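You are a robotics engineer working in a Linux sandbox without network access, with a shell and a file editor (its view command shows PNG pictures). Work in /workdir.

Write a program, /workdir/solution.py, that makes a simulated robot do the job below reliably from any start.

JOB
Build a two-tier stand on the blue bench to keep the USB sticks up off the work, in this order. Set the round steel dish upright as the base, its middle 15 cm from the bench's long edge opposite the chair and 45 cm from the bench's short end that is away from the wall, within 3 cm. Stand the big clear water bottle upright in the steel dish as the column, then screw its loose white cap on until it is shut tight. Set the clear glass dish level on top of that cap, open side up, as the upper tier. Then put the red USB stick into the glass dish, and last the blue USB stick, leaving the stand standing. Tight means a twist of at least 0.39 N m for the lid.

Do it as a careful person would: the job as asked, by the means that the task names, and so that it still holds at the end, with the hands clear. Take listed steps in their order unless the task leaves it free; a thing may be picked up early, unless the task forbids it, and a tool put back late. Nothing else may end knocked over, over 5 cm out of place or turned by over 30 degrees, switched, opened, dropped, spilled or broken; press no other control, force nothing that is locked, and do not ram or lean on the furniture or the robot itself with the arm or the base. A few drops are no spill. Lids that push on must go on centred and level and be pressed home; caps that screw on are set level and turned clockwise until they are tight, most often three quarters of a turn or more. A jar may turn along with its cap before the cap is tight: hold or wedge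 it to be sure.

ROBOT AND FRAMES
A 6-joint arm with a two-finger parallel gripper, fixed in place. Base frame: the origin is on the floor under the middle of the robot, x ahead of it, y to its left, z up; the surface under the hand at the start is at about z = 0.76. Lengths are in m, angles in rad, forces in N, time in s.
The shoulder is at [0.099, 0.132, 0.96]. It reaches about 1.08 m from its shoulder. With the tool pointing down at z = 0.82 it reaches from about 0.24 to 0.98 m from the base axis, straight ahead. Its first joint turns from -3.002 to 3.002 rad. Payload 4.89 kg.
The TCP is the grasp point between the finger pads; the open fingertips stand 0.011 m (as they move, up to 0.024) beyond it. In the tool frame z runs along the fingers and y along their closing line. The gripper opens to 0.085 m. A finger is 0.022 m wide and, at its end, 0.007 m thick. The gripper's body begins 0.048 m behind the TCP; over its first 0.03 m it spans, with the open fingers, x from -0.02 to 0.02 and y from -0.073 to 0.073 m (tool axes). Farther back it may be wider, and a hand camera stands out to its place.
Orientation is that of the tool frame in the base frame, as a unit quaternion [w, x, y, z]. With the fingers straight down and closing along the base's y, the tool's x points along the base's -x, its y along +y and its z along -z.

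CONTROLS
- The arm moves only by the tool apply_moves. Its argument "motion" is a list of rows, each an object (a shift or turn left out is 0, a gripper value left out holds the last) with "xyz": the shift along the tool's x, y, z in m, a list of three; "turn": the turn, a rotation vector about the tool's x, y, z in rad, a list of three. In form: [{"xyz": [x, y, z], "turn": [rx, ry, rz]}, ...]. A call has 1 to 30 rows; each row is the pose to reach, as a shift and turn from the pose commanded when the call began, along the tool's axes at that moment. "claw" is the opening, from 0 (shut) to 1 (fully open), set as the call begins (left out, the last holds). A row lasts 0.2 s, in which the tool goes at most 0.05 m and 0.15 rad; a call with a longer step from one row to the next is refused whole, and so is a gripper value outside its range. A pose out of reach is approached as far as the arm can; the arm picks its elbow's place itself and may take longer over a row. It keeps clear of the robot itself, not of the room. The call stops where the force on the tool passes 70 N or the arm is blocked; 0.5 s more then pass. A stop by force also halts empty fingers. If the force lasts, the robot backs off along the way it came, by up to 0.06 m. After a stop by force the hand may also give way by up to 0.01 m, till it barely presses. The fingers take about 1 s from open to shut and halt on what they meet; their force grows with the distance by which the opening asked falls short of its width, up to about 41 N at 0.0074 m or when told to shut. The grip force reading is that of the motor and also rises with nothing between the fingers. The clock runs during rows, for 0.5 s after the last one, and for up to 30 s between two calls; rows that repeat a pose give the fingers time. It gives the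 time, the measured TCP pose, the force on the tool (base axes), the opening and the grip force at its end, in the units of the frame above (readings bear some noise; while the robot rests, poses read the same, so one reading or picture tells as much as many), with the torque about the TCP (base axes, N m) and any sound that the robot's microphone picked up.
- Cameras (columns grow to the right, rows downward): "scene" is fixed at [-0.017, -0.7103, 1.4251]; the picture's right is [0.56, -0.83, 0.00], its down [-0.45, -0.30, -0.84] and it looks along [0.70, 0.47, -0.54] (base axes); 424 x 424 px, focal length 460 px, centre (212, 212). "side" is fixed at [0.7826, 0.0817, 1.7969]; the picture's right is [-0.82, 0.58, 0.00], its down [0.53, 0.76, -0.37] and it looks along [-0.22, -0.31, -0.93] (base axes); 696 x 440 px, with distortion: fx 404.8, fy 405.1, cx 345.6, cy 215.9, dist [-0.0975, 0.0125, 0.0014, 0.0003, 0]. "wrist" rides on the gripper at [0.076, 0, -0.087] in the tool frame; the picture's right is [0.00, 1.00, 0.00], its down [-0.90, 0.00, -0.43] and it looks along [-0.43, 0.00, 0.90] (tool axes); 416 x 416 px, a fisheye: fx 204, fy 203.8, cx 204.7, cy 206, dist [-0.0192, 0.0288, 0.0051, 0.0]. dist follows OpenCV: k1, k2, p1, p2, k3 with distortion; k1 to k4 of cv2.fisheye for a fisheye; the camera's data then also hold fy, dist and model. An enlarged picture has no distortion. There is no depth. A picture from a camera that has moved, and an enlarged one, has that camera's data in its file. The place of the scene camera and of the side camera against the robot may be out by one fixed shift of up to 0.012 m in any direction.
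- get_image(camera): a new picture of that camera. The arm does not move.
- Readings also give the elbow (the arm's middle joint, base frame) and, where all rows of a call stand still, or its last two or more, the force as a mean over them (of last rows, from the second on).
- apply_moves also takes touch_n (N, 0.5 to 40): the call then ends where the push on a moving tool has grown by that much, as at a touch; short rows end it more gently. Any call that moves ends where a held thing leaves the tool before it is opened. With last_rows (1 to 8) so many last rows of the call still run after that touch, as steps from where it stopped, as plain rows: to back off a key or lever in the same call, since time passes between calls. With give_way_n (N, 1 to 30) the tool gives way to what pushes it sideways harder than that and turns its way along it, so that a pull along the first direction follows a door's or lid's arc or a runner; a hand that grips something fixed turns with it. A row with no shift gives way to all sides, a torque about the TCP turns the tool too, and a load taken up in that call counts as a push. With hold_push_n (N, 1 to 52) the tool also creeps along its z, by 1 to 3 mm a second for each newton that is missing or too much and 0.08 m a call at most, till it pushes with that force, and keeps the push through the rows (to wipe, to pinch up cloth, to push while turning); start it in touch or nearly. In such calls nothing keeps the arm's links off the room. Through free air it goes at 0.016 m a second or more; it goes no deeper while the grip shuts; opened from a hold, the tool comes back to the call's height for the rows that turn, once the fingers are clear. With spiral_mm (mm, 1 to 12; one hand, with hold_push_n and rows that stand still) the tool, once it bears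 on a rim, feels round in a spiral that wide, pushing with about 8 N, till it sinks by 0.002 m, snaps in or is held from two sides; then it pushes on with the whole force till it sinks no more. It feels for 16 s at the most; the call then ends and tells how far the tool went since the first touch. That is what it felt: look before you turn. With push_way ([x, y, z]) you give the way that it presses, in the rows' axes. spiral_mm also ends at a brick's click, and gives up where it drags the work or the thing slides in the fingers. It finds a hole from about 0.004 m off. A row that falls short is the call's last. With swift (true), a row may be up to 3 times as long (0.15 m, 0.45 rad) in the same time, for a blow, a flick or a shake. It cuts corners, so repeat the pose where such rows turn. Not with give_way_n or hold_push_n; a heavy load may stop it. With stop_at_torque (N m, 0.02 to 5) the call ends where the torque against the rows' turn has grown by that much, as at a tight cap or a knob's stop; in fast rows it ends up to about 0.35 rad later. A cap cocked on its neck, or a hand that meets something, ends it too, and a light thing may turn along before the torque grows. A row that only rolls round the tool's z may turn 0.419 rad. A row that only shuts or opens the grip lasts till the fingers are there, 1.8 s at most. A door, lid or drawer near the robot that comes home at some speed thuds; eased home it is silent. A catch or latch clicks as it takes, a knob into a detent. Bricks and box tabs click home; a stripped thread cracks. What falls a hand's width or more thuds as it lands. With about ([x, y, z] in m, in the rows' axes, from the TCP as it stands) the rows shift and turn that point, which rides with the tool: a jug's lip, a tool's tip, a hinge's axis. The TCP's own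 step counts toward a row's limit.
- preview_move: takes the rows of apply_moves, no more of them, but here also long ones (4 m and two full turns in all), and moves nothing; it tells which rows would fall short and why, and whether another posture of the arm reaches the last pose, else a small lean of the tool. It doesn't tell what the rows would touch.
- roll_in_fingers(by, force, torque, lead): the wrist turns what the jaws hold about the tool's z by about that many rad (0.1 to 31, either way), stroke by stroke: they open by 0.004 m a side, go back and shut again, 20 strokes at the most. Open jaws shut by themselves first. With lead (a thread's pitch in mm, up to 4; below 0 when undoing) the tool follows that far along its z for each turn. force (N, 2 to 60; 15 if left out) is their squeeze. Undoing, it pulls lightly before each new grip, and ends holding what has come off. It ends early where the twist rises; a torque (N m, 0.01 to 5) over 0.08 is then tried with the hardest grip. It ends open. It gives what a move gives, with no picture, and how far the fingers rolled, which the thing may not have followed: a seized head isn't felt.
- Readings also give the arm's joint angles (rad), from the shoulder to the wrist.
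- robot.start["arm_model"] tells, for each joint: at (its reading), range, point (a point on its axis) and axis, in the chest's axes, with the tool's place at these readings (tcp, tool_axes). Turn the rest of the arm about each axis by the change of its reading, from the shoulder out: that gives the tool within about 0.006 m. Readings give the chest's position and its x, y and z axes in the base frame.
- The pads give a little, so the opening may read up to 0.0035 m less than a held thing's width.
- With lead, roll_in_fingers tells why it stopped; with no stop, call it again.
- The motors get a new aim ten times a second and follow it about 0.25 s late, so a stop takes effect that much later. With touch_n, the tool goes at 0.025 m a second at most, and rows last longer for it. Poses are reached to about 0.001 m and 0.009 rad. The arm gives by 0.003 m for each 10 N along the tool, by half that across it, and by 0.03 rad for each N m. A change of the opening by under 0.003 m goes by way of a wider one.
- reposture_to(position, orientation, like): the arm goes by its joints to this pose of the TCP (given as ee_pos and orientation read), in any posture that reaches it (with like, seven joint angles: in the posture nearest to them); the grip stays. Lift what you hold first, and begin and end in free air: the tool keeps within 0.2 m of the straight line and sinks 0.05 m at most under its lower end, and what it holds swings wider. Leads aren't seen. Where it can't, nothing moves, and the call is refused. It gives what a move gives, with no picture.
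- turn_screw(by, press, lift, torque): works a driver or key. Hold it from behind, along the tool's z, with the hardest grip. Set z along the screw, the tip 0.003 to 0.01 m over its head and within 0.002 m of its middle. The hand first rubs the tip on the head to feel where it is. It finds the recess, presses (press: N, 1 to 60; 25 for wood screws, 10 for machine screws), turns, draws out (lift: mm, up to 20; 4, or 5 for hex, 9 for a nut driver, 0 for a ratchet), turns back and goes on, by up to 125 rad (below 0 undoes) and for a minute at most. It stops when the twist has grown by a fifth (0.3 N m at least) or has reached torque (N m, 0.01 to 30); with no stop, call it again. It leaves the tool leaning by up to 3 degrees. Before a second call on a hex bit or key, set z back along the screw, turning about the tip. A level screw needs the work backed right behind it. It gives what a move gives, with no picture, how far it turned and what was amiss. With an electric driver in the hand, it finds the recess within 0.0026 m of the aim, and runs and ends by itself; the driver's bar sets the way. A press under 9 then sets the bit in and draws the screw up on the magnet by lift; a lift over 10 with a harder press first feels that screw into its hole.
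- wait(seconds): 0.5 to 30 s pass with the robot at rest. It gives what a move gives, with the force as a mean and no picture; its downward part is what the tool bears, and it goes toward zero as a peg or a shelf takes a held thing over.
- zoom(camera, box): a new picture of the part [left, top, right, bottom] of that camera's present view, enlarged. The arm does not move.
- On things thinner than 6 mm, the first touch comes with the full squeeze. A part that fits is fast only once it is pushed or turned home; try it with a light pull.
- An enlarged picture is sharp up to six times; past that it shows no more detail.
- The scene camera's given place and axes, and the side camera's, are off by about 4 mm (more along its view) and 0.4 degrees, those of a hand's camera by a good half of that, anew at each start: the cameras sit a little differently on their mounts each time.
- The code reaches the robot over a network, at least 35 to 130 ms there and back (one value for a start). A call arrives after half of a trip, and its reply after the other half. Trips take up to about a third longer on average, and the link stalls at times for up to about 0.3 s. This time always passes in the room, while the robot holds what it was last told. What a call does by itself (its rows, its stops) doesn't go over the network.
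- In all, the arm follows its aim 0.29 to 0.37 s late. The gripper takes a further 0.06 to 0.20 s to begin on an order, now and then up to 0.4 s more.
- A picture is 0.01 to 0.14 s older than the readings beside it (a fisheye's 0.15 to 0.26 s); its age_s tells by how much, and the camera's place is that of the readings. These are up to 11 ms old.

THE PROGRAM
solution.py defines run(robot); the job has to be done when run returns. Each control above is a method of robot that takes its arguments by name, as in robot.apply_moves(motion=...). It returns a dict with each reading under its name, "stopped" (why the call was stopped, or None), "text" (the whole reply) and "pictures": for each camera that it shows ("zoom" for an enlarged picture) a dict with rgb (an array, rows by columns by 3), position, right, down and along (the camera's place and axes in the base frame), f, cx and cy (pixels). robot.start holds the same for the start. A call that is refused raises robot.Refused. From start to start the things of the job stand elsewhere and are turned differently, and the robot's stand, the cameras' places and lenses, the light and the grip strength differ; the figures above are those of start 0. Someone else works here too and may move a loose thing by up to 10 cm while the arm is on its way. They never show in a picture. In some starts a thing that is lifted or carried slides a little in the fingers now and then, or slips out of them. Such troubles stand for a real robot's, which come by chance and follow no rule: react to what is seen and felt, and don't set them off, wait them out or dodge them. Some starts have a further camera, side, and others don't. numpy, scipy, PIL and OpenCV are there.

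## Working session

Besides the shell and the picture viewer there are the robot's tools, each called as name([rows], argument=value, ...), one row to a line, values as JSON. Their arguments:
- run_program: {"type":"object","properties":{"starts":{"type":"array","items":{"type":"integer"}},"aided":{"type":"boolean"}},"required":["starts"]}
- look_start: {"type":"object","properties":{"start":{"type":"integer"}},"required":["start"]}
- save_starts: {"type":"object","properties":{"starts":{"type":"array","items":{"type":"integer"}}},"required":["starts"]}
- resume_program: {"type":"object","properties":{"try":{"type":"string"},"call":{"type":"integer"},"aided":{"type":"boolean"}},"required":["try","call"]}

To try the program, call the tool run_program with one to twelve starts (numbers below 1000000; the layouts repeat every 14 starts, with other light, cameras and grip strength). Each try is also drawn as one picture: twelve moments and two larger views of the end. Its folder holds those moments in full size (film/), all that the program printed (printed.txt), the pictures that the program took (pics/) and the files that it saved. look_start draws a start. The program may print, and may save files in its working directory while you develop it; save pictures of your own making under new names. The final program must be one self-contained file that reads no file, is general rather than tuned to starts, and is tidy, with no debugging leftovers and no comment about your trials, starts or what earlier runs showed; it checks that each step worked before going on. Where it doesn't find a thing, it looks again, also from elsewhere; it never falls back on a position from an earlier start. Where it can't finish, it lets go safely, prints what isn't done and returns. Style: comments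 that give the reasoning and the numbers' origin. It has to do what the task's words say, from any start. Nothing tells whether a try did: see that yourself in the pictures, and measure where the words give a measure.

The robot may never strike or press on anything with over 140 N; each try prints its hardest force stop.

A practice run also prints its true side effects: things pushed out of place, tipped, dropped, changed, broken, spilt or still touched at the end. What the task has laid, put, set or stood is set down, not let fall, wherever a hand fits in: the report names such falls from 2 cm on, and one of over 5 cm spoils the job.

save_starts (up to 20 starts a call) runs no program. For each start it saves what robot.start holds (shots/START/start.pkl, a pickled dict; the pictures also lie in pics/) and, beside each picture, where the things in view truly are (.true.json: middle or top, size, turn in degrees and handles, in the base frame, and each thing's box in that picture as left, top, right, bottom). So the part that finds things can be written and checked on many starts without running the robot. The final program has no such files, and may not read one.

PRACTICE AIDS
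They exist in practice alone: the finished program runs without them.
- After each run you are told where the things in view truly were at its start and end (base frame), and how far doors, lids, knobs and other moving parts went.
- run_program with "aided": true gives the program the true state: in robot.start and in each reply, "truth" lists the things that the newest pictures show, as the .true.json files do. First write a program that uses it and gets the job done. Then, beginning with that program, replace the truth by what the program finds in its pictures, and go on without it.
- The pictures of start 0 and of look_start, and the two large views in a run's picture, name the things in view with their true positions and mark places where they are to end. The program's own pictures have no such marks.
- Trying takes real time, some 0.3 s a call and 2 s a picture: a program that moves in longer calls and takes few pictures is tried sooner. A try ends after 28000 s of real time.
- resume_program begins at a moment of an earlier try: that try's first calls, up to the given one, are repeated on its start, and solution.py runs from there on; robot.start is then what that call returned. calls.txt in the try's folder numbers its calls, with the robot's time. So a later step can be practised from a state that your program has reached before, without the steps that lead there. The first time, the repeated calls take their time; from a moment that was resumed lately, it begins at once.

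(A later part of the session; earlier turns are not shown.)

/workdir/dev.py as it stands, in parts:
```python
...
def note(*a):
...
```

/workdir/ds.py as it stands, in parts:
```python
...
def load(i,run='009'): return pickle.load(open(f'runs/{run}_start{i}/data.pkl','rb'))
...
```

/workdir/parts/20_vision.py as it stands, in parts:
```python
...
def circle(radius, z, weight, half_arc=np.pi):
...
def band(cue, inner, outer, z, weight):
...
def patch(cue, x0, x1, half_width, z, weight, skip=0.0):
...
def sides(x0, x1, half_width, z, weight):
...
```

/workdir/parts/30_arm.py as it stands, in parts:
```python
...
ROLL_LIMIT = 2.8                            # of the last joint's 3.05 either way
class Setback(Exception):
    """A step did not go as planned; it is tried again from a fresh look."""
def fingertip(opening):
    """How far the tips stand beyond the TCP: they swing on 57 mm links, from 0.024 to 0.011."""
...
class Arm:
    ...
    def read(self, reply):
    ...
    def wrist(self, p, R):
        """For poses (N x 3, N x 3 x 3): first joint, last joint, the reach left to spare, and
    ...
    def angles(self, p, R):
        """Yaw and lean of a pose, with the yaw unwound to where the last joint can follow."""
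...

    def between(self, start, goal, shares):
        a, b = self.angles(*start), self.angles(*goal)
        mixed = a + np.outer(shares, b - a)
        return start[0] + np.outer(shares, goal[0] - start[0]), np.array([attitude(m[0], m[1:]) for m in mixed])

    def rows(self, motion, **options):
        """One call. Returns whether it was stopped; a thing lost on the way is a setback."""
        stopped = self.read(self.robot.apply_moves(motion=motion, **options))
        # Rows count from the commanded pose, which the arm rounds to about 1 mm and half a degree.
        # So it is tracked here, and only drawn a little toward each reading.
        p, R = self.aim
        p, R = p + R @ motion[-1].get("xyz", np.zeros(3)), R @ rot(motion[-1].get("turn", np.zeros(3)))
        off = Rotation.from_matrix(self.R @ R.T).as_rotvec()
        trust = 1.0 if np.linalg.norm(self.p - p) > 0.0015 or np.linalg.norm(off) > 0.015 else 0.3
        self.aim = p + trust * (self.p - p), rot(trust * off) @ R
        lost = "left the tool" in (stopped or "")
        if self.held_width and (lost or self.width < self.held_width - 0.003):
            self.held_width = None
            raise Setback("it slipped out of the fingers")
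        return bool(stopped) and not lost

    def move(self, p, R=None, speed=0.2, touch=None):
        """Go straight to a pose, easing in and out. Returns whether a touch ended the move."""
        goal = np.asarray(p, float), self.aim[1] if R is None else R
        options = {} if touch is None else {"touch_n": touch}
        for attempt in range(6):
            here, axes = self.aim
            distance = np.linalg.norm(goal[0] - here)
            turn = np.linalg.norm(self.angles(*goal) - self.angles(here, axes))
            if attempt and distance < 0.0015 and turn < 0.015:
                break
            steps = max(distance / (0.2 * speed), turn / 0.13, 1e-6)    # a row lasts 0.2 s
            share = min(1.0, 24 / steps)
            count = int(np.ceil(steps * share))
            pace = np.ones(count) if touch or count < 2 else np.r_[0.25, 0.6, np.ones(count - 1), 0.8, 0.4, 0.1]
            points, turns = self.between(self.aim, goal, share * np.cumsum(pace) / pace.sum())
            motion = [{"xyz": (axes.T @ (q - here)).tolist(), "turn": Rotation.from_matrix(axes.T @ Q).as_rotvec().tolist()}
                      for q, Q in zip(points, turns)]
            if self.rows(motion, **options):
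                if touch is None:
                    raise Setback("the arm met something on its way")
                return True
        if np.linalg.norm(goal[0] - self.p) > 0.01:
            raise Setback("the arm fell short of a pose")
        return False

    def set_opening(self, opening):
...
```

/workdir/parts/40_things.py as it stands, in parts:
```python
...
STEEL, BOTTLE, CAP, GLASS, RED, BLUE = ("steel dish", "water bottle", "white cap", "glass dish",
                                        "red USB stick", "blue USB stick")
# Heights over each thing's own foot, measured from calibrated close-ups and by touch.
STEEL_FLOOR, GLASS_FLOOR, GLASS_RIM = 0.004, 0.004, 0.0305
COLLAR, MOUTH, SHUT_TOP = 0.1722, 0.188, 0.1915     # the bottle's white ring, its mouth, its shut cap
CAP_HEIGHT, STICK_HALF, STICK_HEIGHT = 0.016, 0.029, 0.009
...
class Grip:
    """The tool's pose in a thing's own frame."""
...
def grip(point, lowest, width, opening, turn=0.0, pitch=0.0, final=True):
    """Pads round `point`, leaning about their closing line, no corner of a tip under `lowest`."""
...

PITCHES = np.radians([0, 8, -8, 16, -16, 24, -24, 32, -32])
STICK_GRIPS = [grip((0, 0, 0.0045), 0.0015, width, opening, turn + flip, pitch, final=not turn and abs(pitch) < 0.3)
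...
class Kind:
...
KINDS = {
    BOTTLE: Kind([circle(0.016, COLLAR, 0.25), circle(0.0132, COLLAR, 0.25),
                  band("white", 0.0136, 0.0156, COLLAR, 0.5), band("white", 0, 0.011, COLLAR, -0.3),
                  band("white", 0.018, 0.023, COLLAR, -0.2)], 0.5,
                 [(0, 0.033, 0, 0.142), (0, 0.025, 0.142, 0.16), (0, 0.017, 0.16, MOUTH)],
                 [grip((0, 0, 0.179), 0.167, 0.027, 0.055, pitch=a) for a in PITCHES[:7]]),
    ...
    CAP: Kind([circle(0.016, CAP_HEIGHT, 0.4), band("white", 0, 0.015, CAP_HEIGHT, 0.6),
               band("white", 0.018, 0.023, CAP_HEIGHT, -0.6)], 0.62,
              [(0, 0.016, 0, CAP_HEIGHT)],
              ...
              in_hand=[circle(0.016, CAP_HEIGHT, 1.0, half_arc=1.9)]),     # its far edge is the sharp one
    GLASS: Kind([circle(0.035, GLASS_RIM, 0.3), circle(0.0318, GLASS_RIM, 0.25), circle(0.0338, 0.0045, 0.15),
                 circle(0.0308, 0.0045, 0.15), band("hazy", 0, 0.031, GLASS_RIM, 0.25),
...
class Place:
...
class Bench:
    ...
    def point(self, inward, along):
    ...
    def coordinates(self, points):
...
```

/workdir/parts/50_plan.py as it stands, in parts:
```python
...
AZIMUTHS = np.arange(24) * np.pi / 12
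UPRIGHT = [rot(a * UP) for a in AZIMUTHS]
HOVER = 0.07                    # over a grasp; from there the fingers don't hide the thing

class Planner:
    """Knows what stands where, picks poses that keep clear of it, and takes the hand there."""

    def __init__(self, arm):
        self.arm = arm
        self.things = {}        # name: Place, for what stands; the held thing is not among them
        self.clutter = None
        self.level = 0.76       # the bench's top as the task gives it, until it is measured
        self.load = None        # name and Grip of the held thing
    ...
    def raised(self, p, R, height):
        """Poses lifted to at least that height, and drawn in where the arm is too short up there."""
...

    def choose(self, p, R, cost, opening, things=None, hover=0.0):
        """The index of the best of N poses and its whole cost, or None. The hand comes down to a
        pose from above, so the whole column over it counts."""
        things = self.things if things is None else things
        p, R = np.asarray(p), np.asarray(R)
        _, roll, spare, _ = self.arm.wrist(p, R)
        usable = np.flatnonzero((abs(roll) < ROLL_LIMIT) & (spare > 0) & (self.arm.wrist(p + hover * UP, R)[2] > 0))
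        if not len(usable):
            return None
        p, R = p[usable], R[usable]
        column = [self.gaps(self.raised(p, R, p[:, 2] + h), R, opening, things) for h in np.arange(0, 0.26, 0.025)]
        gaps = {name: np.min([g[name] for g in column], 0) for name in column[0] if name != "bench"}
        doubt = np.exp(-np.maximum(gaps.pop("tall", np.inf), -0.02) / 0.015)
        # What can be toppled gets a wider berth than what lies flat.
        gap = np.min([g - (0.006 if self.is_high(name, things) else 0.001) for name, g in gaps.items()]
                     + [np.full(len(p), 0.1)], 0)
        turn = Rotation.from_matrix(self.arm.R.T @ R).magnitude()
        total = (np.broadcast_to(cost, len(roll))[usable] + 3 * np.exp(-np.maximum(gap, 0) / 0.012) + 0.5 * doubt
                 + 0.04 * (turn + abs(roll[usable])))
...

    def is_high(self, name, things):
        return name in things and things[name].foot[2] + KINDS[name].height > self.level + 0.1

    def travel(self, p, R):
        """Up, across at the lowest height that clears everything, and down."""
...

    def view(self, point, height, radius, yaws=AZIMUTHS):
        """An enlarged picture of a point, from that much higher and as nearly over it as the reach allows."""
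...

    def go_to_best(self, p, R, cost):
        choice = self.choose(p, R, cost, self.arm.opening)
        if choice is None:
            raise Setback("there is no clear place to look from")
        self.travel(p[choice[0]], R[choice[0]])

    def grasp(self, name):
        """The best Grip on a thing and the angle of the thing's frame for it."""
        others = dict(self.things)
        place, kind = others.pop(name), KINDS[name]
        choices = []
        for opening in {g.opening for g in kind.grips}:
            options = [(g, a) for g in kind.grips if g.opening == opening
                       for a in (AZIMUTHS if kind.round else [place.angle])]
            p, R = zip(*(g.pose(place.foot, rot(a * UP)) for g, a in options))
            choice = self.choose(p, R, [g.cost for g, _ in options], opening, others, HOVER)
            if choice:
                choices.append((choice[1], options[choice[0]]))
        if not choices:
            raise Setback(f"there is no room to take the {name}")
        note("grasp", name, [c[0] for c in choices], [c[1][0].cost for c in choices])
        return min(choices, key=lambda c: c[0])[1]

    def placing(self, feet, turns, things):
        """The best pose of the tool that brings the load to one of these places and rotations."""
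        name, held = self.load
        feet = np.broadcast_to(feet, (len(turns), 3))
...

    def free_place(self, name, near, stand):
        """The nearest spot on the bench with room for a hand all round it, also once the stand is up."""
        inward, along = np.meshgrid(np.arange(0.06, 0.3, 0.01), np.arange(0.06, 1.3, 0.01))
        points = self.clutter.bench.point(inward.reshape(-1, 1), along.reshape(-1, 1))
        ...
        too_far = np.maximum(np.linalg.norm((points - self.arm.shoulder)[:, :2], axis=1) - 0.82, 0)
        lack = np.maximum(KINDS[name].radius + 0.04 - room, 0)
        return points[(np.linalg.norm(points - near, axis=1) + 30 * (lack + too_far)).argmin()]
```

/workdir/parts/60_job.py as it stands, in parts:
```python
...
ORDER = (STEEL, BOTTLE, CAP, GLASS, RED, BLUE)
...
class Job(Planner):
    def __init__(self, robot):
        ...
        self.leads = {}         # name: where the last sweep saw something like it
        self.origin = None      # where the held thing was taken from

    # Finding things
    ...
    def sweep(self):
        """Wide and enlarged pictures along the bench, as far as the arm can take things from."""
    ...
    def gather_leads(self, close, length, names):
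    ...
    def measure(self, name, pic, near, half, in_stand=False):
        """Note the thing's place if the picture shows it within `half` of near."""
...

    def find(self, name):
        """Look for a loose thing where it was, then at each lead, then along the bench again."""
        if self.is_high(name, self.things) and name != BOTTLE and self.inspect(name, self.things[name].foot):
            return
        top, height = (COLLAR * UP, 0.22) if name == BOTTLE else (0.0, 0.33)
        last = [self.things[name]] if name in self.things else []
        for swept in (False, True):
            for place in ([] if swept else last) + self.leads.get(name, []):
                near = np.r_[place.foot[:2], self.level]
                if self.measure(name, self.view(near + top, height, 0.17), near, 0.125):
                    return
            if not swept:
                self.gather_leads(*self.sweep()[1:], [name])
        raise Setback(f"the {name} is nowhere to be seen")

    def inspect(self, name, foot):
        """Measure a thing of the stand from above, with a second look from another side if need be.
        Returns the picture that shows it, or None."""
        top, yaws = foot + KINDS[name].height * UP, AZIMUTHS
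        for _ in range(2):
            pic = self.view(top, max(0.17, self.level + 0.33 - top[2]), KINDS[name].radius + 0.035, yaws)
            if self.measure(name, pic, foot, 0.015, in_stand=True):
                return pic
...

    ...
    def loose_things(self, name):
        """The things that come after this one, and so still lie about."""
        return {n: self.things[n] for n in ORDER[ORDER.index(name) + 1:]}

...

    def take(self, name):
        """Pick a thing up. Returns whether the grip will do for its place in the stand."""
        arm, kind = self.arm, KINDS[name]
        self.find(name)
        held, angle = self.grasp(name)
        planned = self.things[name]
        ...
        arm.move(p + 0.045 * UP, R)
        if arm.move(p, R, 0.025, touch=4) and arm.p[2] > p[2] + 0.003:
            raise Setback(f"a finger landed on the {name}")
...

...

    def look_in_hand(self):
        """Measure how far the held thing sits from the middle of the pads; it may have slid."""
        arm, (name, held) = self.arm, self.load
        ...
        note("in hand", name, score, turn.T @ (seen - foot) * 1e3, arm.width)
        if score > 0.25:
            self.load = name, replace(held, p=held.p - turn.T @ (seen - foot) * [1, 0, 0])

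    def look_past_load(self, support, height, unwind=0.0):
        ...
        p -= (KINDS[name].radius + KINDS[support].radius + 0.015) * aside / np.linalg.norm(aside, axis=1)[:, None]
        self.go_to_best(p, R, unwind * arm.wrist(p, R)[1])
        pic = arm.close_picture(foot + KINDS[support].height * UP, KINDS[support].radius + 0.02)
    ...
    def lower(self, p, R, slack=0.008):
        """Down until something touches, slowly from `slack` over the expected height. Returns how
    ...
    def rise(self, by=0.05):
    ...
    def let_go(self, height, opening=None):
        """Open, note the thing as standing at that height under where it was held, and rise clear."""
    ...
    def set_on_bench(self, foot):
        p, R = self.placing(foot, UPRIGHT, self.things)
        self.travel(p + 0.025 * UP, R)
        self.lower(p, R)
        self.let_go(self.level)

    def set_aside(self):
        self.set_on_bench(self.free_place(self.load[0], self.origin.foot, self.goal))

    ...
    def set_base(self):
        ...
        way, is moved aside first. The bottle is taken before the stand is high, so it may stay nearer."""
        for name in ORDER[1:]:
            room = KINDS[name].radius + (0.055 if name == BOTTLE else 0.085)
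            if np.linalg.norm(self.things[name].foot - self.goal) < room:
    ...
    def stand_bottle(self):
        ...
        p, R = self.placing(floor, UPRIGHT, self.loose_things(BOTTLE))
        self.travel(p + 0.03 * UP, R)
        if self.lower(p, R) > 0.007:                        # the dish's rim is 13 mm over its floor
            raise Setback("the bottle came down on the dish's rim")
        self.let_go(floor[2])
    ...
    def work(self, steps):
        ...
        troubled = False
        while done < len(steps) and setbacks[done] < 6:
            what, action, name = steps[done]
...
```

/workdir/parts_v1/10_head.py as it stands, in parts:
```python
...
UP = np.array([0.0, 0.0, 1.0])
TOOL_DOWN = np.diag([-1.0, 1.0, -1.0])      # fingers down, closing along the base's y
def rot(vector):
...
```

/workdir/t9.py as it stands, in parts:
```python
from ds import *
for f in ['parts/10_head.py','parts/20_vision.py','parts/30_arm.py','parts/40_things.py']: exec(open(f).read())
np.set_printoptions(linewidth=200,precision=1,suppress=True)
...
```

```bash
cd /workdir; python ev.py 018 | grep -v "released usb\|slide lid \[.*-[78]\.\|slide distil.*z0.858" | cut -c1-210; sed -n '/STEP set the steel/,$p' runs/018_start10/notes.txt | head -24 | cut -c1-160;  sed -n '/STEP screw/,$p' runs/018_start7/notes.txt | cut -c1-160 | head -40
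```

```text
018_start7
   164 released lid [0.72  0.17  0.784]->[ 0.648 -0.025  0.768] tilt 180 yaw 90.0->105.0 hand [0.72 0.02 0.93] d 0.21 since 163 stopped in row 17: the held thing left the to
018_start8
   98 released steel  [ 0.79  -0.122  0.786]->[ 0.781 -0.114  0.768] tilt 0 yaw -122.0->-123.0 hand [ 0.74 -0.14  0.82] d 0.06 since 97 stopped in row 6: the held thing left the too
   138 slide distil [-0.6  0.2  3.2] tilt 0->0 z0.89
   222 slide glass  [-0.6 -0.4  1.7] tilt 1->0 z0.999
018_start9
   169 released steel  [ 0.669 -0.365  0.796]->[ 0.724 -0.216  0.768] tilt 0 yaw 6.0->17.0 hand [ 0.69 -0.24  0.82] d 0.13 since 168 stopped in row 11: the held thing left the to
   314 slide glass  [-0.9 -0.1 -3.1] tilt 0->2 z0.995
   316 slide lid [ -3.4  -0.6 -10. ] tilt 0->0 z0.947
   348 slide usb0 [-0.4  0.1  1.9] tilt 0->2 z1.032
018_start10
   136 MOVED distil [0.783 0.223 0.854]->[0.783 0.222 0.983] tilt 0 yaw 46.0->46.0 hand [0.78 0.22 1.1 ] d 0.24 since 135 
   137 MOVED distil [0.783 0.222 0.983]->[0.784 0.224 0.993] tilt 1 yaw 46.0->46.0 hand [0.78 0.22 1.11] d 0.12 since 136 
   139 MOVED distil [0.785 0.222 0.994]->[ 0.788 -0.141  0.993] tilt 1 yaw 47.0->32.0 hand [ 0.79 -0.14  1.11] d 0.38 since 138 
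   141 MOVED distil [ 0.787 -0.141  0.995]->[ 0.786 -0.141  0.877] tilt 1 yaw 31.0->31.0 hand [ 0.79 -0.14  0.99] d 0.00 since 140 
   146 MOVED distil [ 0.786 -0.141  0.877]->[ 0.708 -0.095  0.87 ] tilt 1 yaw 31.0->31.0 hand [ 0.71 -0.1   0.98] d 0.14 since 144 
   147 MOVED distil [ 0.708 -0.095  0.87 ]->[ 0.709 -0.097  0.858] tilt 0 yaw 31.0->31.0 hand [ 0.71 -0.1   0.97] d 0.10 since 146 stopped in row 5: the force on the tool chang
   148 MOVED distil [ 0.709 -0.097  0.858]->[ 0.708 -0.095  0.868] tilt 0 yaw 31.0->31.0 hand [ 0.71 -0.1   0.98] d 0.12 since 147 
   149 MOVED steel  [ 0.709 -0.098  0.768]->[0.736 0.18  0.773] tilt 9 yaw -102.0->-79.0 hand [0.74 0.23 0.98] d 0.40 since 148 
   149 MOVED distil [ 0.708 -0.095  0.868]->[0.738 0.236 0.87 ] tilt 1 yaw 31.0->62.0 hand [0.74 0.23 0.98] d 0.35 since 148 
   149 MOVED usb0 [0.715 0.133 0.764]->[0.698 0.237 0.764] tilt 0 yaw -91.0->-59.0 hand [0.74 0.23 0.98] d 0.24 since 148 
   151 MOVED steel  [0.736 0.181 0.776]->[0.736 0.185 0.785] tilt 35 yaw -78.0->-76.0 hand [0.74 0.24 0.98] d 0.21 since 150 
   152 MOVED steel  [0.736 0.185 0.785]->[0.735 0.183 0.794] tilt 57 yaw -76.0->-71.0 hand [0.74 0.23 0.97] d 0.20 since 151 
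   152 MOVED distil [0.736 0.237 0.865]->[0.737 0.233 0.86 ] tilt 0 yaw 62.0->61.0 hand [0.74 0.23 0.97] d 0.11 since 151 
   153 MOVED steel  [0.735 0.183 0.794]->[0.735 0.168 0.781] tilt 26 yaw -71.0->-80.0 hand [0.74 0.23 0.98] d 0.19 since 152 
   154 MOVED steel  [0.735 0.168 0.781]->[0.736 0.182 0.796] tilt 68 yaw -80.0->-64.0 hand [0.74 0.23 0.97] d 0.20 since 153 stopped in row 4: the force on the tool chang
   154 MOVED distil [0.738 0.235 0.862]->[0.738 0.235 0.854] tilt 1 yaw 62.0->62.0 hand [0.74 0.23 0.97] d 0.11 since 153 stopped in row 4: the force on the tool chang
018_start11
018_start12
   129 slide distil [-0.   0.4  4.1] tilt 0->0 z0.89
   212 slide glass  [-4.5 -0.3 -2.3] tilt 1->3 z1.004
   224 slide lid [ -2.5   0.2 -10.6] tilt 0->0 z0.947
018_start13
   138 slide distil [-0.6  0.8  2.4] tilt 0->0 z0.892
[93] STEP set the steel dish as the base
[96] measure steel dish 0.9388 [0.607,-0.2699,0.7598] 0.
[96] grasp steel dish [0.0323] [0.]
[100] measure steel dish 0.8818 [0.6066,-0.2694,0.7598] 0.
[105] shut steel dish 0.0047
[110] touch [-1.4563,-1.2811,-0.4] [-0.1,1.,0.3] [-0.01,-0.01,0.]
[116] measure steel dish 0.9605 [0.7083,-0.0974,0.7598] 0.
[116] STEP stand the bottle in it
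[120] measure water bottle 0.8611 [0.7845,0.2238,0.7598] 0.
[120] grasp water bottle [0.0558] [0.]
[125] measure water bottle 0.8229 [0.784,0.2232,0.7598] 0.
[129] shut water bottle 0.0264
[143] measure steel dish 0.9481 [0.7088,-0.0975,0.7598] 0.
[145] in hand water bottle 0.1788 [-8.1,-0.4235,-0.] 0.026
[147] touch [0.1072,-0.0957,17.] [0.8,0.,-2.] [-0.06,0.,0.]
[147] PRINT stand the bottle in it: the bottle came down on the dish's rim
[154] touch [-0.2465,0.0972,17.] [1.5,1.2,-2.1] [0.07,-0.09,-0.03]
[161] measure steel dish 0.0582 [0.7222,-0.0767,0.7598] 0.
[165] measure steel dish 0.0672 [0.7233,-0.0788,0.7598] 0.
[165] PRINT stand the bottle in it: the steel dish is no longer in its place
[166] STEP set the steel dish as the base
[170] measure steel dish 0.0944 [0.6077,-0.1357,0.7598] 0.
[170] measure steel dish 0.0942 [0.6082,-0.2086,0.7598] 0.
[170] measure steel dish 0.0834 [0.7217,-0.0774,0.7598] 0.
[152] STEP screw the cap on
[155] measure white cap 1.0205 [0.7199,0.1704,0.7593] 0.
[155] grasp white cap [0.0247] [0.]
[159] measure white cap 0.9203 [0.7195,0.1703,0.7593] 0.
[162] shut white cap 0.0317
[164] PRINT screw the cap on: it slipped out of the fingers
[169] measure white cap 0.5672 [0.6484,-0.024,0.7593] 0.
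[169] measure white cap 0.16 [0.6309,0.0517,0.7593] 0.
[169] measure white cap 0.1586 [0.5992,0.0132,0.7593] 0.
[172] measure white cap 0.1591 [0.6305,0.058,0.7593] 0.
[172] measure white cap 0.1402 [0.6008,0.1178,0.7593] 0.
[172] measure white cap 0.1291 [0.6003,0.2733,0.7593] 0.
[176] measure white cap 0.2117 [0.7316,-0.3065,0.7593] 0.
[176] measure white cap 0.1575 [0.7524,-0.2678,0.7593] 0.
[176] measure white cap 0.1447 [0.5842,-0.2979,0.7593] 0.
[179] measure white cap 0.2102 [0.7333,-0.3065,0.7593] 0.
[179] measure white cap 0.1781 [0.7536,-0.2677,0.7593] 0.
[179] measure white cap 0.1422 [0.5968,-0.3334,0.7593] 0.
[220] measure white cap 0.6162 [0.6484,-0.0248,0.7593] 0.
[220] measure white cap 0.1755 [0.7557,-0.0935,0.7593] 0.
[220] measure white cap 0.1533 [0.5554,0.0575,0.7593] 0.
[223] measure white cap 0.4154 [0.9576,0.2747,0.7593] 0.
[223] measure white cap 0.3596 [0.891,0.2452,0.7593] 0.
[223] measure white cap 0.3645 [0.9577,0.2249,0.7593] 0.
[226] measure white cap 0.462 [0.9382,-0.0134,0.7593] 0.
[226] measure white cap 0.4313 [0.9579,0.0976,0.7593] 0.
[226] measure white cap 0.3591 [0.893,0.09,0.7593] 0.
[226] PRINT screw the cap on: the white cap is nowhere to be seen
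[230] measure water bottle 0.5468 [0.7582,-0.1002,0.7633] 0.
[230] STEP screw the cap on
[233] measure white cap 0.5623 [0.6481,-0.0239,0.7593] 0.
[233] measure white cap 0.1622 [0.6306,0.0517,0.7593] 0.
[233] measure white cap 0.154 [0.5982,0.0135,0.7593] 0.
[236] measure white cap 0.641 [0.6487,-0.0247,0.7593] 0.
[236] grasp white cap [0.4074] [0.]
[239] measure white cap 0.6099 [0.6481,-0.0249,0.7593] 0.
[239] PRINT screw the cap on: the white cap is no longer where it was
[243] measure water bottle 0.5429 [0.7584,-0.1002,0.7633] 0.
[243] STEP screw the cap on
[246] measure white cap 0.6463 [0.6485,-0.0252,0.7593] 0.
```

View /workdir/runs/018_start10/film.png

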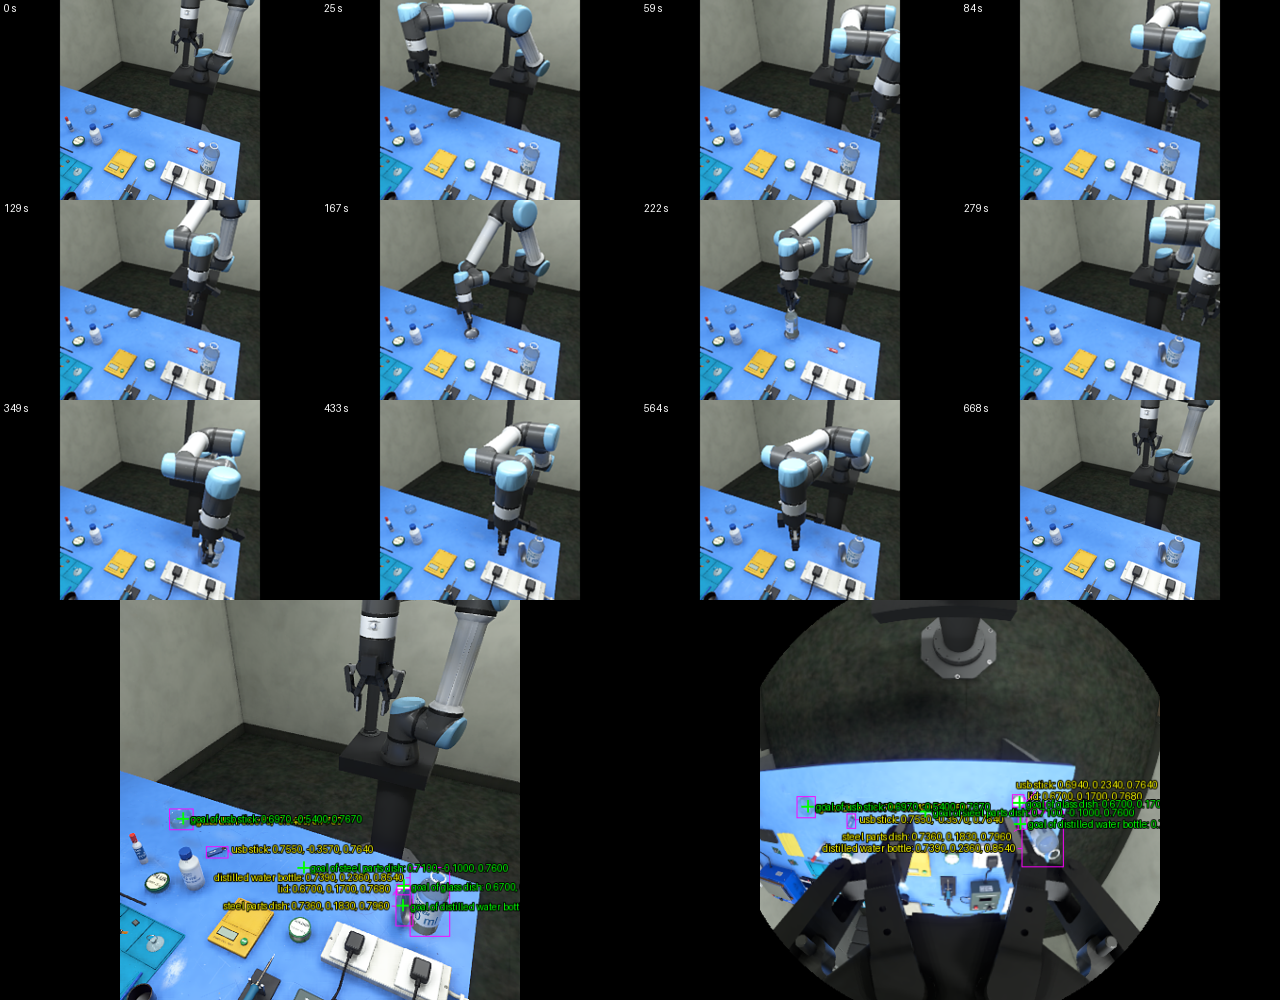

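```bash
cd /workdir && python lg.py 018_start10 127 148 B | cut -c1-190; python lg.py 018_start7 162 165 L | cut -c1-330;  python lg.py 018_start10 pics 145; cp v/a.png v/b.png; python lg.py 018_start7 pics 169 236 239; python -c "
import cv2,numpy as np
a=cv2.imread('v/a.png');b=cv2.imread('v/b.png');a[:416,-416:]=b[:416,:416];cv2.imwrite('v/a.png',a)"
```

```text
127 apply 9 {'touch_n': 4} t190.8 p[0.7849,0.2235,0.9488] F[0.3,-0.2,-0.2] M[-0.01,-0.01,0.01] w0.0544  |dis [0.784,0.223,0.854] 46.0 0
128 apply 1 {'touch_n': 4} t191.8 p[0.7845,0.2222,0.9512] F[0.3,0.2,-0.3] M[0.01,-0.03,-0.03] w0.0544  |dis [0.784,0.223,0.854] 46.0 0
129 apply 1 {'claw': 0.0} t193.8 p[0.7845,0.2224,0.9511] F[0.4,1.3,0.3] M[-0.01,0.03,0.01] w0.0264  |dis [0.784,0.223,0.854] 46.0 0
130 apply 6 {} t195.8 p[0.7842,0.2232,0.9682] F[0.2,0.9,1.9] M[-0.02,-0.02,0.03] w0.026  |dis [0.783,0.224,0.854] 46.0 0
131 apply 1 {} t196.8 p[0.7849,0.223,0.9683] F[0.2,1.5,3.5] M[0.18,-0.06,0.01] w0.026  |dis [0.784,0.224,0.854] 46.0 0
132 apply 1 {} t197.8 p[0.784,0.2224,0.9682] F[-0.1,3.2,9.1] M[0.37,-0.06,-0.03] w0.026  |dis [0.783,0.223,0.854] 46.0 0
133 apply 1 {} t198.9 p[0.7844,0.2223,0.9681] F[0.8,3.4,12.9] M[0.26,-0.08,0.0] w0.026  |dis [0.783,0.223,0.854] 46.0 0
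134 apply 1 {} t199.9 p[0.7846,0.2217,0.9681] F[-0.4,3.2,14.6] M[0.19,0.0,-0.07] w0.026  |dis [0.783,0.223,0.854] 47.0 1
135 apply 1 {} t200.9 p[0.7845,0.2219,0.968] F[0.7,2.4,17.9] M[0.02,0.05,0.09] w0.026  |dis [0.783,0.223,0.854] 46.0 0
136 apply 10 {} t204.1 p[0.785,0.2214,1.0966] F[0.8,0.1,-4.1] M[0.01,-0.02,-0.04] w0.026  |dis [0.783,0.222,0.983] 46.0 0
137 apply 1 {} t205.1 p[0.7843,0.2233,1.1072] F[0.4,-0.2,-3.3] M[0.0,0.0,0.02] w0.026  |dis [0.784,0.224,0.993] 46.0 1
138 apply 1 {} t206.1 p[0.7853,0.2215,1.1083] F[-0.7,0.1,-4.1] M[-0.01,0.01,-0.04] w0.026  |dis [0.785,0.222,0.994] 47.0 1
139 apply 20 {} t210.9 p[0.7879,-0.1427,1.1073] F[0.4,-0.3,-3.8] M[-0.01,-0.03,0.02] w0.026  |dis [0.788,-0.141,0.993] 32.0 1
140 apply 1 {} t211.9 p[0.7869,-0.1422,1.1088] F[0.2,-0.7,-4.7] M[0.01,0.0,0.02] w0.026  |dis [0.787,-0.141,0.995] 31.0 1
141 apply 9 {} t214.5 p[0.7866,-0.1432,0.9912] F[0.4,1.0,-5.0] M[0.01,0.01,0.0] w0.026  |dis [0.786,-0.141,0.877] 31.0 1
142 apply 1 {} t215.6 p[0.7868,-0.1432,0.991] F[-0.8,0.3,-4.5] M[0.01,0.01,-0.02] w0.026  |dis [0.786,-0.141,0.877] 31.0 1
143 zoom 0 {'camera': 'wrist','box': [163,62,245,144]} tNone pNone FNone MNone wNone  |dis [0.786,-0.141,0.877] 31.0 1
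144 apply 1 {} t216.8 p[0.7868,-0.1432,0.991] F[-0.5,0.6,-2.8] M[-0.03,-0.06,0.04] w0.026  |dis [0.786,-0.141,0.877] 31.0 1
145 zoom 0 {'camera': 'wrist','box': [124,175,284,335]} tNone pNone FNone MNone wNone  |dis [0.786,-0.141,0.877] 31.0 1
146 apply 8 {} t219.5 p[0.7084,-0.0971,0.9844] F[0.9,-0.3,-3.5] M[-0.01,0.01,0.0] w0.026  |dis [0.708,-0.095,0.87] 31.0 1
147 apply 5 {'touch_n': 4} t221.2 p[0.7089,-0.0976,0.9722] F[0.8,0.0,-2.0] M[-0.06,0.0,0.0] w0.026 stopped in row 5: the force on the tool changed by |dis [0.709,-0.097,0.858] 31.0 0
148 apply 1 {} t222.3 p[0.7084,-0.0964,0.9819] F[0.0,-0.3,-3.6] M[0.01,-0.01,0.0] w0.026  |dis [0.708,-0.095,0.868] 31.0 0
162 apply 1 {'claw': 0.0} t239.8 p[0.7187,0.1695,0.7851] F[0.0,0.1,-0.2] M[0.02,0.04,0.03] w0.0317  |lid [0.72,0.17,0.768] 90.0 0
163 apply 6 {} t241.7 p[0.7184,0.1698,0.8009] F[-0.2,0.1,-0.6] M[-0.03,-0.02,0.0] w0.0317  |lid [0.72,0.17,0.784] 90.0 0
164 apply 23 {} t245.6 p[0.716,0.0224,0.9314] F[-0.7,-0.8,0.0] M[0.03,0.01,-0.01] w0.0 stopped in row 17: the held thing left the tool; t |lid [0.648,-0.025,0.768] 105.0 180
165 apply 1 {'claw': 0.5882352941176471} t247.3 p[0.7162,0.0229,0.9314] F[-0.6,-0.1,0.1] M[0.02,-0.02,-0.01] w0.0499  |lid [0.648,-0.025,0.768] 105.0 180
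```

View /workdir/v/a.png

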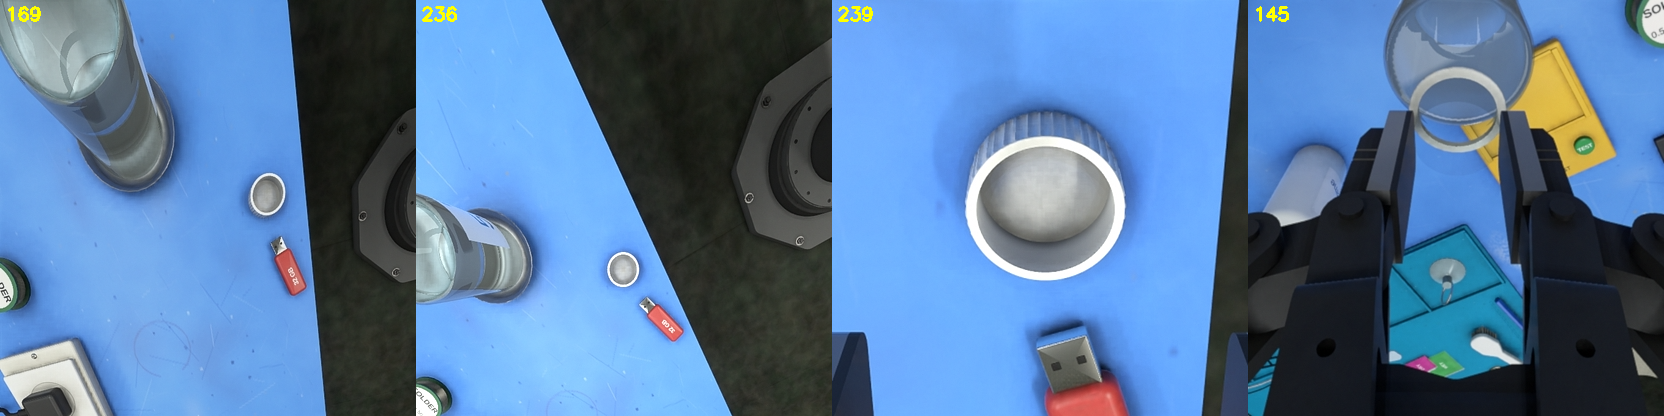

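```bash
cd /workdir && cat > ed.py <<'EOF'
def sub(path, old, new):
    path='parts/'+{'v':'20_vision.py','a':'30_arm.py','t':'40_things.py','p':'50_plan.py','j':'60_job.py','h':'10_head.py'}[path]
    s=open(path).read(); assert s.count(old)==1, (path, old[:70], s.count(old)); open(path,'w').write(s.replace(old,new))
def span(path, start, stop, new):
    path='parts/'+{'v':'20_vision.py','a':'30_arm.py','t':'40_things.py','p':'50_plan.py','j':'60_job.py','h':'10_head.py'}[path]
    s=open(path).read(); assert s.count(start)==1,(start,s.count(start)); a=s.index(start); b=s.index(stop,a) if stop else len(s)
    open(path,'w').write(s[:a]+new+s[b:])
EOF
python - <<'EOF'
from ed import *
span('a','    def between(','    def rows(','''    def between(self, start, goal, shares):
        a, b = self.angles(*start), self.angles(*goal)
        yaw, *lean = (a + np.outer(shares, b - a)).T
        return (start[0] + np.outer(shares, goal[0] - start[0]),
                rot(np.column_stack([*lean, 0 * yaw])) @ rot(np.outer(yaw, UP)) @ TOOL_DOWN)

''')
span('a','        for attempt in range(6):','            points, turns = self.between','''        whole = 0               # calls that went all the way; a second one makes up for a bad miss
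        for _ in range(12):
            here, axes = self.aim
            distance = np.linalg.norm(goal[0] - here)
            turn = np.linalg.norm(self.angles(*goal) - self.angles(here, axes))
            if whole == 2 or whole and distance < 0.0025 and turn < 0.015:
                break
            steps = max(distance / (0.2 * speed), turn / 0.13, 1e-6)    # a row lasts 0.2 s
            share = min(1.0, 24 / steps)
            whole += share == 1
            count = int(np.ceil(steps * share - 1e-9))
            pace = np.ones(count) if touch or count < 2 else np.r_[0.25, 0.6, np.ones(count - 1), 0.8, 0.4, 0.1]
''')

sub('t','''# Heights over each''','''UPTURNED, ROLLED = "upturned cap", "cap on its side"
CAP_LIES = (CAP, UPTURNED, ROLLED)          # the ways in which a fallen cap may come to rest
# Heights over each''')
sub('t','''PITCHES = np.radians''','''def tipping_grip(corner):
    """For a quarter turn of the cap: the hand leans by 55 degrees and ends at -35, where the camera
    is still 24 mm over the bench. The pads' low corners are 2 mm over it, at x = `corner`."""
    R = TOOL_DOWN @ rot([0, 0.96, 0])
    return Grip(np.array([corner, 0, 0.002]) + 0.011 * R[:, 0] - fingertip(0.032) * R[:, 2], R, 0.032, 0.04, 0, False)


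# On its side the cap is taken farther back, or the pads' other corners would end in the bench.
TIPPING = {UPTURNED: tipping_grip(0.0), ROLLED: tipping_grip(0.0061)}
PITCHES = np.radians''')
sub('t','''CAP_HEIGHT, -0.6)], 0.62,''','''CAP_HEIGHT, -0.6)], 0.74,''')
sub('t','''    GLASS: Kind(''','''    UPTURNED: Kind([circle(0.016, CAP_HEIGHT, 0.25), circle(0.0138, CAP_HEIGHT, 0.35),
                    band("grey", 0, 0.015, CAP_HEIGHT, 0.4), band("white", 0.018, 0.023, CAP_HEIGHT, -0.5)], 0.68,
                   [(0, 0.016, 0, CAP_HEIGHT)],
                   [grip((0, 0, 0.009), 0.003, 0.032, 0.05, pitch=a, final=False) for a in PITCHES]),
    ROLLED: Kind([patch("grey", -0.007, 0.007, 0.014, 0.022, 0.7), sides(-0.006, 0.006, 0.016, 0.016, 0.3),
                  patch("grey", -0.01, 0.01, 0.023, 0.016, -0.4, skip=0.018),
                  patch("grey", 0.012, 0.018, 0.012, 0.02, -0.3), patch("grey", -0.018, -0.012, 0.012, 0.02, -0.3)],
                 0.66, [(0, 0.018, 0, 0.032)],
                 [grip((0, 0, 0.016), 0.005, 0.032, 0.05, turn, a, final=False) for turn in (0, np.pi) for a in PITCHES],
                 round=False),
    GLASS: Kind(''')

span('p','    def choose(','    def is_high(','''    def costs(self, p, R, opening, things, hover=0.0):
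        """How awkward each of N poses is; infinite where it is out of reach or touches something.
        The hand comes down to a pose from above, so the whole column over it counts."""
        p, R = np.asarray(p), np.asarray(R)
        _, roll, spare, _ = self.arm.wrist(p, R)
        usable = (abs(roll) < ROLL_LIMIT) & (spare > 0) & (self.arm.wrist(p + hover * UP, R)[2] > 0)
        costs = np.full(len(p), np.inf)
        if usable.any():
            p, R = p[usable], R[usable]
            column = [self.gaps(self.raised(p, R, p[:, 2] + h), R, opening, things) for h in np.arange(0, 0.26, 0.025)]
            gaps = {name: np.min([g[name] for g in column], 0) for name in column[0] if name != "bench"}
            doubt = np.exp(-np.maximum(gaps.pop("tall", np.inf), -0.02) / 0.015)
            # What can be toppled gets a wider berth than what lies flat.
            gap = np.min([g - (0.006 if self.is_high(name, things) else 0.001) for name, g in gaps.items()]
                         + [np.full(len(p), 0.1)], 0)
            turn = Rotation.from_matrix(self.arm.R.T @ R).magnitude() + abs(roll[usable])
            costs[usable] = np.where(gap > 0, 3 * np.exp(-abs(gap) / 0.012) + 0.5 * doubt + 0.04 * turn, np.inf)
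        return costs

''')
span('p','    def travel(','    def view(','''    def clearance(self):
        """A load is carried low, so that it has not far to fall. The bottle's neck can slide 21 mm
        through the pads, and its foot must not drag before it is out, or it would be pulled over."""
        return 0.03 if self.load and self.load[0] == BOTTLE else 0.015

    def is_clear(self, route):
        """Whether the legs between these poses keep their distance from everything. Near an end
        that is closer than that, it is enough to draw away."""
        legs = [self.arm.between(a, b, np.linspace(0, 1, 24)) for a, b in zip(route, route[1:])]
        p, R = map(np.concatenate, zip(*legs))
        way = np.r_[0, np.linalg.norm(np.diff(p, axis=0), axis=1).cumsum()]
        for name, gap in self.gaps(p, R, max(self.arm.opening, self.arm.width), self.things).items():
            berth = 0.03 if self.is_high(name, self.things) else self.clearance() - 0.003
            if (gap < np.minimum(berth, np.minimum(gap[0] + 0.2 * way, gap[-1] + 0.2 * (way[-1] - way)) - 0.001)).any():
                return False
        return self.arm.wrist(p, R)[2].min() > -0.008

    def routes_over(self, start, goal):
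        """Up, across and down, from the straight line to the highest."""
        ends, turns = map(np.array, zip(start, goal))
        yield [start, goal]
        for height in ends[:, 2].min() + np.arange(0.01, 0.45, 0.01):
            up, over = self.raised(ends, turns, height)
            yield [start, (up, start[1]), (over, goal[1]), goal]

    def routes_round(self, start, goal):
        """By way of a point just over the bench, turning the hand on one leg or the other."""
        bench, held = self.clutter.bench, self.load[1]
        along = bench.coordinates(np.array([start[0], goal[0]]))[:, 1]
        grid = np.meshgrid(np.arange(0.07, 0.3, 0.035), np.arange(max(along.min() - 0.1, 0.06), along.max() + 0.1, 0.035),
                           self.clearance() + np.array([0, 0.015, 0.03]))
        inward, along, height = (g.reshape(-1, 1) for g in grid)
        for R in (start[1], goal[1]):
            p = bench.point(inward, along) + height * UP + R @ held.R.T @ held.p
            gaps = self.gaps(p, np.broadcast_to(R, (len(p), 3, 3)), self.arm.width, self.things)
            yield from ([start, (q, R), goal] for q in p[np.min(list(gaps.values()), 0) > 0.012])

    def exposure(self, route):
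        """A route's length, weighted by the load's height over the bench."""
        p = np.array([pose[0] for pose in route])
        height = np.maximum(p[:, 2] - self.level - self.load[1].p[2], 0) + 0.02
        return np.linalg.norm(np.diff(p, axis=0), axis=1) @ (height[1:] + height[:-1]) / 2

    def travel(self, p, R):
        """Take the hand to a pose by a clear route. A load goes round things rather than over them."""
        routes = self.routes_over(self.arm.aim, (p, R))
        if self.load:
            routes = sorted([*routes, *self.routes_round(self.arm.aim, (p, R))], key=self.exposure)
        route = next(filter(self.is_clear, routes), None)
        if route is None:
            raise Setback("there is no clear way")
        if self.load:
            note("route", *[q - self.level * UP for q, _ in route], [r is route for r in routes].index(True))
        for before, pose in zip(route, route[1:]):
            if np.linalg.norm(pose[0] - before[0]) > 1e-4 or not np.allclose(pose[1], before[1]):
                self.arm.move(*pose, 0.12 if self.load else 0.22)       # gently with a load: the bottle is open

''')
span('p','    def go_to_best(','    def free_place(','''    def go_to_best(self, p, R, cost):
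        best = cheapest(cost + self.costs(p, R, self.arm.opening, self.things), "there is no clear place for the hand")
        self.travel(p[best], R[best])

    def grasp(self, name):
        """The best Grip on a thing and the angle of the thing's frame for it."""
        others = dict(self.things)
        place, kind = others.pop(name), KINDS[name]
        options, costs = [], []
        for opening in {g.opening for g in kind.grips}:
            some = [(g, a) for g in kind.grips if g.opening == opening for a in (AZIMUTHS if kind.round else [place.angle])]
            p, R = zip(*(g.pose(place.foot, rot(a * UP)) for g, a in some))
            options += some
            costs += list(self.costs(p, R, opening, others, HOVER) + [g.cost for g, _ in some])
        note("grasp", name, min(costs), options[np.argmin(costs)][0].cost)
        return options[cheapest(costs, f"there is no room to take the {name}")]

    def placing(self, feet, turns, things):
        """The best pose of the tool that brings the load to one of these places and rotations."""
        name, held = self.load
        feet = np.broadcast_to(feet, (len(turns), 3))
        p, R = zip(*(held.pose(foot, turn) for foot, turn in zip(feet, turns)))
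        best = cheapest(self.costs(p, R, held.opening, things, 0.04), f"there is no room to set the {name} down")
        return p[best], R[best]

''')
sub('p','''class Planner:''','''def cheapest(costs, trouble):
    if not np.isfinite(costs).any():
        raise Setback(trouble)
    return np.argmin(costs)


class Planner:''')
sub('p','''    def free_place(self, name, near, stand):
        """The nearest spot on the bench with room for a hand all round it, also once the stand is up."""
''','''    def free_place(self, stand):
        """The nearest spot for the load with room for a hand all round it, also once the stand is up."""
''')
sub('p','''KINDS[name].radius + 0.04 - room, 0)
        return points[(np.linalg.norm(points - near, axis=1) +''','''KINDS[self.load[0]].radius + 0.04 - room, 0)
        return points[(np.linalg.norm((points - self.arm.p)[:, :2], axis=1) +''')

sub('j','''        self.origin = None      # where the held thing was taken from
''','')
span('j','    def find(self','    def inspect(','''    def find(self, name):
        """Look for a loose thing where it was, then at each lead, then along the bench again.
        Returns its name, which for the cap tells how it lies."""
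        if self.is_high(name, self.things) and name != BOTTLE and self.inspect(name, self.things[name].foot):
            return name
        names = CAP_LIES if name in CAP_LIES else (name,)
        top, height = (COLLAR * UP, 0.22) if name == BOTTLE else (0.0, 0.33)
        last = [self.things[n] for n in names if n in self.things]
        for swept in (False, True):
            leads = [lead for rank in zip(*(self.leads[n] for n in names if n in self.leads)) for lead in rank]
            for place in leads if swept else last + leads[:3]:
                near = np.r_[place.foot[:2], self.level]
                pic = self.view(near + top, height, 0.17)
                found = next((n for n in names if self.measure(n, pic, near, 0.125)), None)
                if found:
                    self.things = {n: p for n, p in self.things.items() if n == found or n not in names}
                    return found
            if not swept:
                self.gather_leads(*self.sweep()[1:], names)
        raise Setback(f"the {name} is nowhere to be seen")

''')
sub('j','''        """The things that come after this one, and so still lie about."""
        return {n: self.things[n] for n in ORDER[ORDER.index(name) + 1:]}''','''        """The things that aren't in the stand when this one's turn comes."""
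        return {n: place for n, place in self.things.items() if n not in ORDER[:ORDER.index(name)]}''')
span('j','    def take(self','        held, angle = self.grasp','''    def take(self, name):
        name = self.find(name)
        arm, kind = self.arm, KINDS[name]
''')
span('j','        if arm.move(p, R, 0.025, touch=4) and arm.p[2]','    def look_in_hand','''        self.close_on(name, held, p, R)
        arm.move(arm.p + self.clearance() * UP, R, 0.05)

    def close_on(self, name, held, p, R):
        arm = self.arm
        if arm.move(p, R, 0.025, touch=4) and arm.p[2] > p[2] + 0.003:
            raise Setback(f"a finger landed on the {name}")
        held = replace(held, p=held.p + (arm.p - p)[2] * UP)
        arm.set_opening(0.0)
        note("shut", name, arm.width)
        if arm.width < 0.0012 or abs(arm.width - held.width) > 0.005:
            arm.set_opening(held.opening)
            raise Setback(f"the fingers missed the {name}")
        del self.things[name]
        self.load, arm.held_width = (name, held), arm.width

    def take_for_stand(self, name):
        """A cap that lies wrongly is righted first, and where only an awkward grip is free, the
        thing is first moved into the open with it."""
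        for _ in range(4):
            self.take(name)
            if self.load[1].final:
                return
            if self.load[0] in TIPPING:
                self.turn_cap_over()
            else:
                self.set_aside()
        raise Setback(f"the {name} can't be taken squarely")

    def turn_cap_over(self):
        """Carry the cap to an open place and roll it on by quarter turns till it is flat again.
        In between the fingers stay round it, so it can't roll away."""
        arm, (lie, held) = self.arm, self.load
        if held.R[1, 1] < 0:                                # its two ends look alike from above
            held = replace(held, p=UPRIGHT[12] @ held.p, R=UPRIGHT[12] @ held.R)
        quarter = rot([0, -np.pi / 2, 0])

        def tipped(lie, foot, turn):
            middle = KINDS[lie].height / 2
            return TIPPING[lie].pose(foot + (0.024 - middle) * UP - turn @ quarter @ (middle * UP), turn @ quarter)

        options = [(self.bench.point(0.11, along), turn) for along in np.arange(0.1, 1.0, 0.07) for turn in UPRIGHT[::3]]
        costs = np.array([np.linalg.norm(foot - arm.p) for foot, _ in options])
        for pose in (held.pose, TIPPING[UPTURNED].pose, lambda *option: tipped(ROLLED, *option)):
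            costs += self.costs(*zip(*(pose(*option) for option in options)), 0.05, self.things, 0.04)
        foot, turn = options[cheapest(costs, "there is no room to turn the cap over")]
        note("flip", lie, foot, turn[:2, 0], costs.min())
        p, R = held.pose(foot, turn)
        self.travel(p + 0.025 * UP, R)
        self.lower(p, R)
        for lie in CAP_LIES[CAP_LIES.index(lie):]:
            self.load, self.things[lie] = None, Place(foot)
            arm.set_opening(TIPPING[lie].opening)
            p, R = TIPPING[lie].pose(foot, turn)
            arm.move(arm.p + 0.01 * UP, speed=0.04)
            arm.move(p + 0.01 * UP, R)
            self.close_on(lie, TIPPING[lie], p, R)
            p, R = tipped(lie, foot, turn)
            arm.move(arm.p + 0.028 * UP, speed=0.05)
            arm.move(p + 0.028 * UP, R)
            self.lower(p, R)
        self.let_go(self.level, opening=0.05)

''')
sub('j','''        if score > 0.25:
            self.load = name, replace(held, p=held.p - turn.T @ (seen - foot) * [1, 0, 0])
''','''        if score < 0.2 or np.linalg.norm(seen - foot) > 0.0045:
            raise Setback(f"the {name} has slid in the fingers")
        self.load = name, replace(held, p=held.p - turn.T @ (seen - foot) * [1, 0, 0])
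''')
sub('j','''"""Measure how far the held thing sits from the middle of the pads; it may have slid."""''',
 '''"""Measure how far the held thing sits from the middle of the pads. One picture can't tell a
        slide across them from one along them, so after more than a few mm it is taken anew."""''')
sub('j','''unwind * arm.wrist(p, R)[1])''','''unwind * arm.wrist(p, R)[1] + np.linalg.norm(p - arm.p, axis=1))''')
sub('j','''        self.travel(p + 0.025 * UP, R)
        self.lower(p, R)
        self.let_go(self.level)
''','''        self.travel(p + (self.clearance() + 0.005) * UP, R)
        self.lower(p, R)
        self.let_go(self.level)
''')
sub('j','self.free_place(self.load[0], self.origin.foot, self.goal)','self.free_place(self.goal)')
sub('j','''        for name in ORDER[1:]:
            room''','''        for name in [n for n in self.things if n != STEEL]:
            room''')
sub('j','''        self.travel(p + 0.03 * UP, R)
        if self.lower(p, R) > 0.007:                        # the dish's rim is 13 mm over its floor
''','''        self.travel(p + 0.036 * UP, R)
        if self.lower(p, R) > 0.008:                        # the dish's rim is 13 mm over its floor
            self.rise(0.035)
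''')
sub('j','setbacks[done] < 6','setbacks[done] < 8')
EOF
grep -n "choose\|origin" parts/*.py | grep -v "^parts/20"; sh mk.sh
```

```text
(no output)
```

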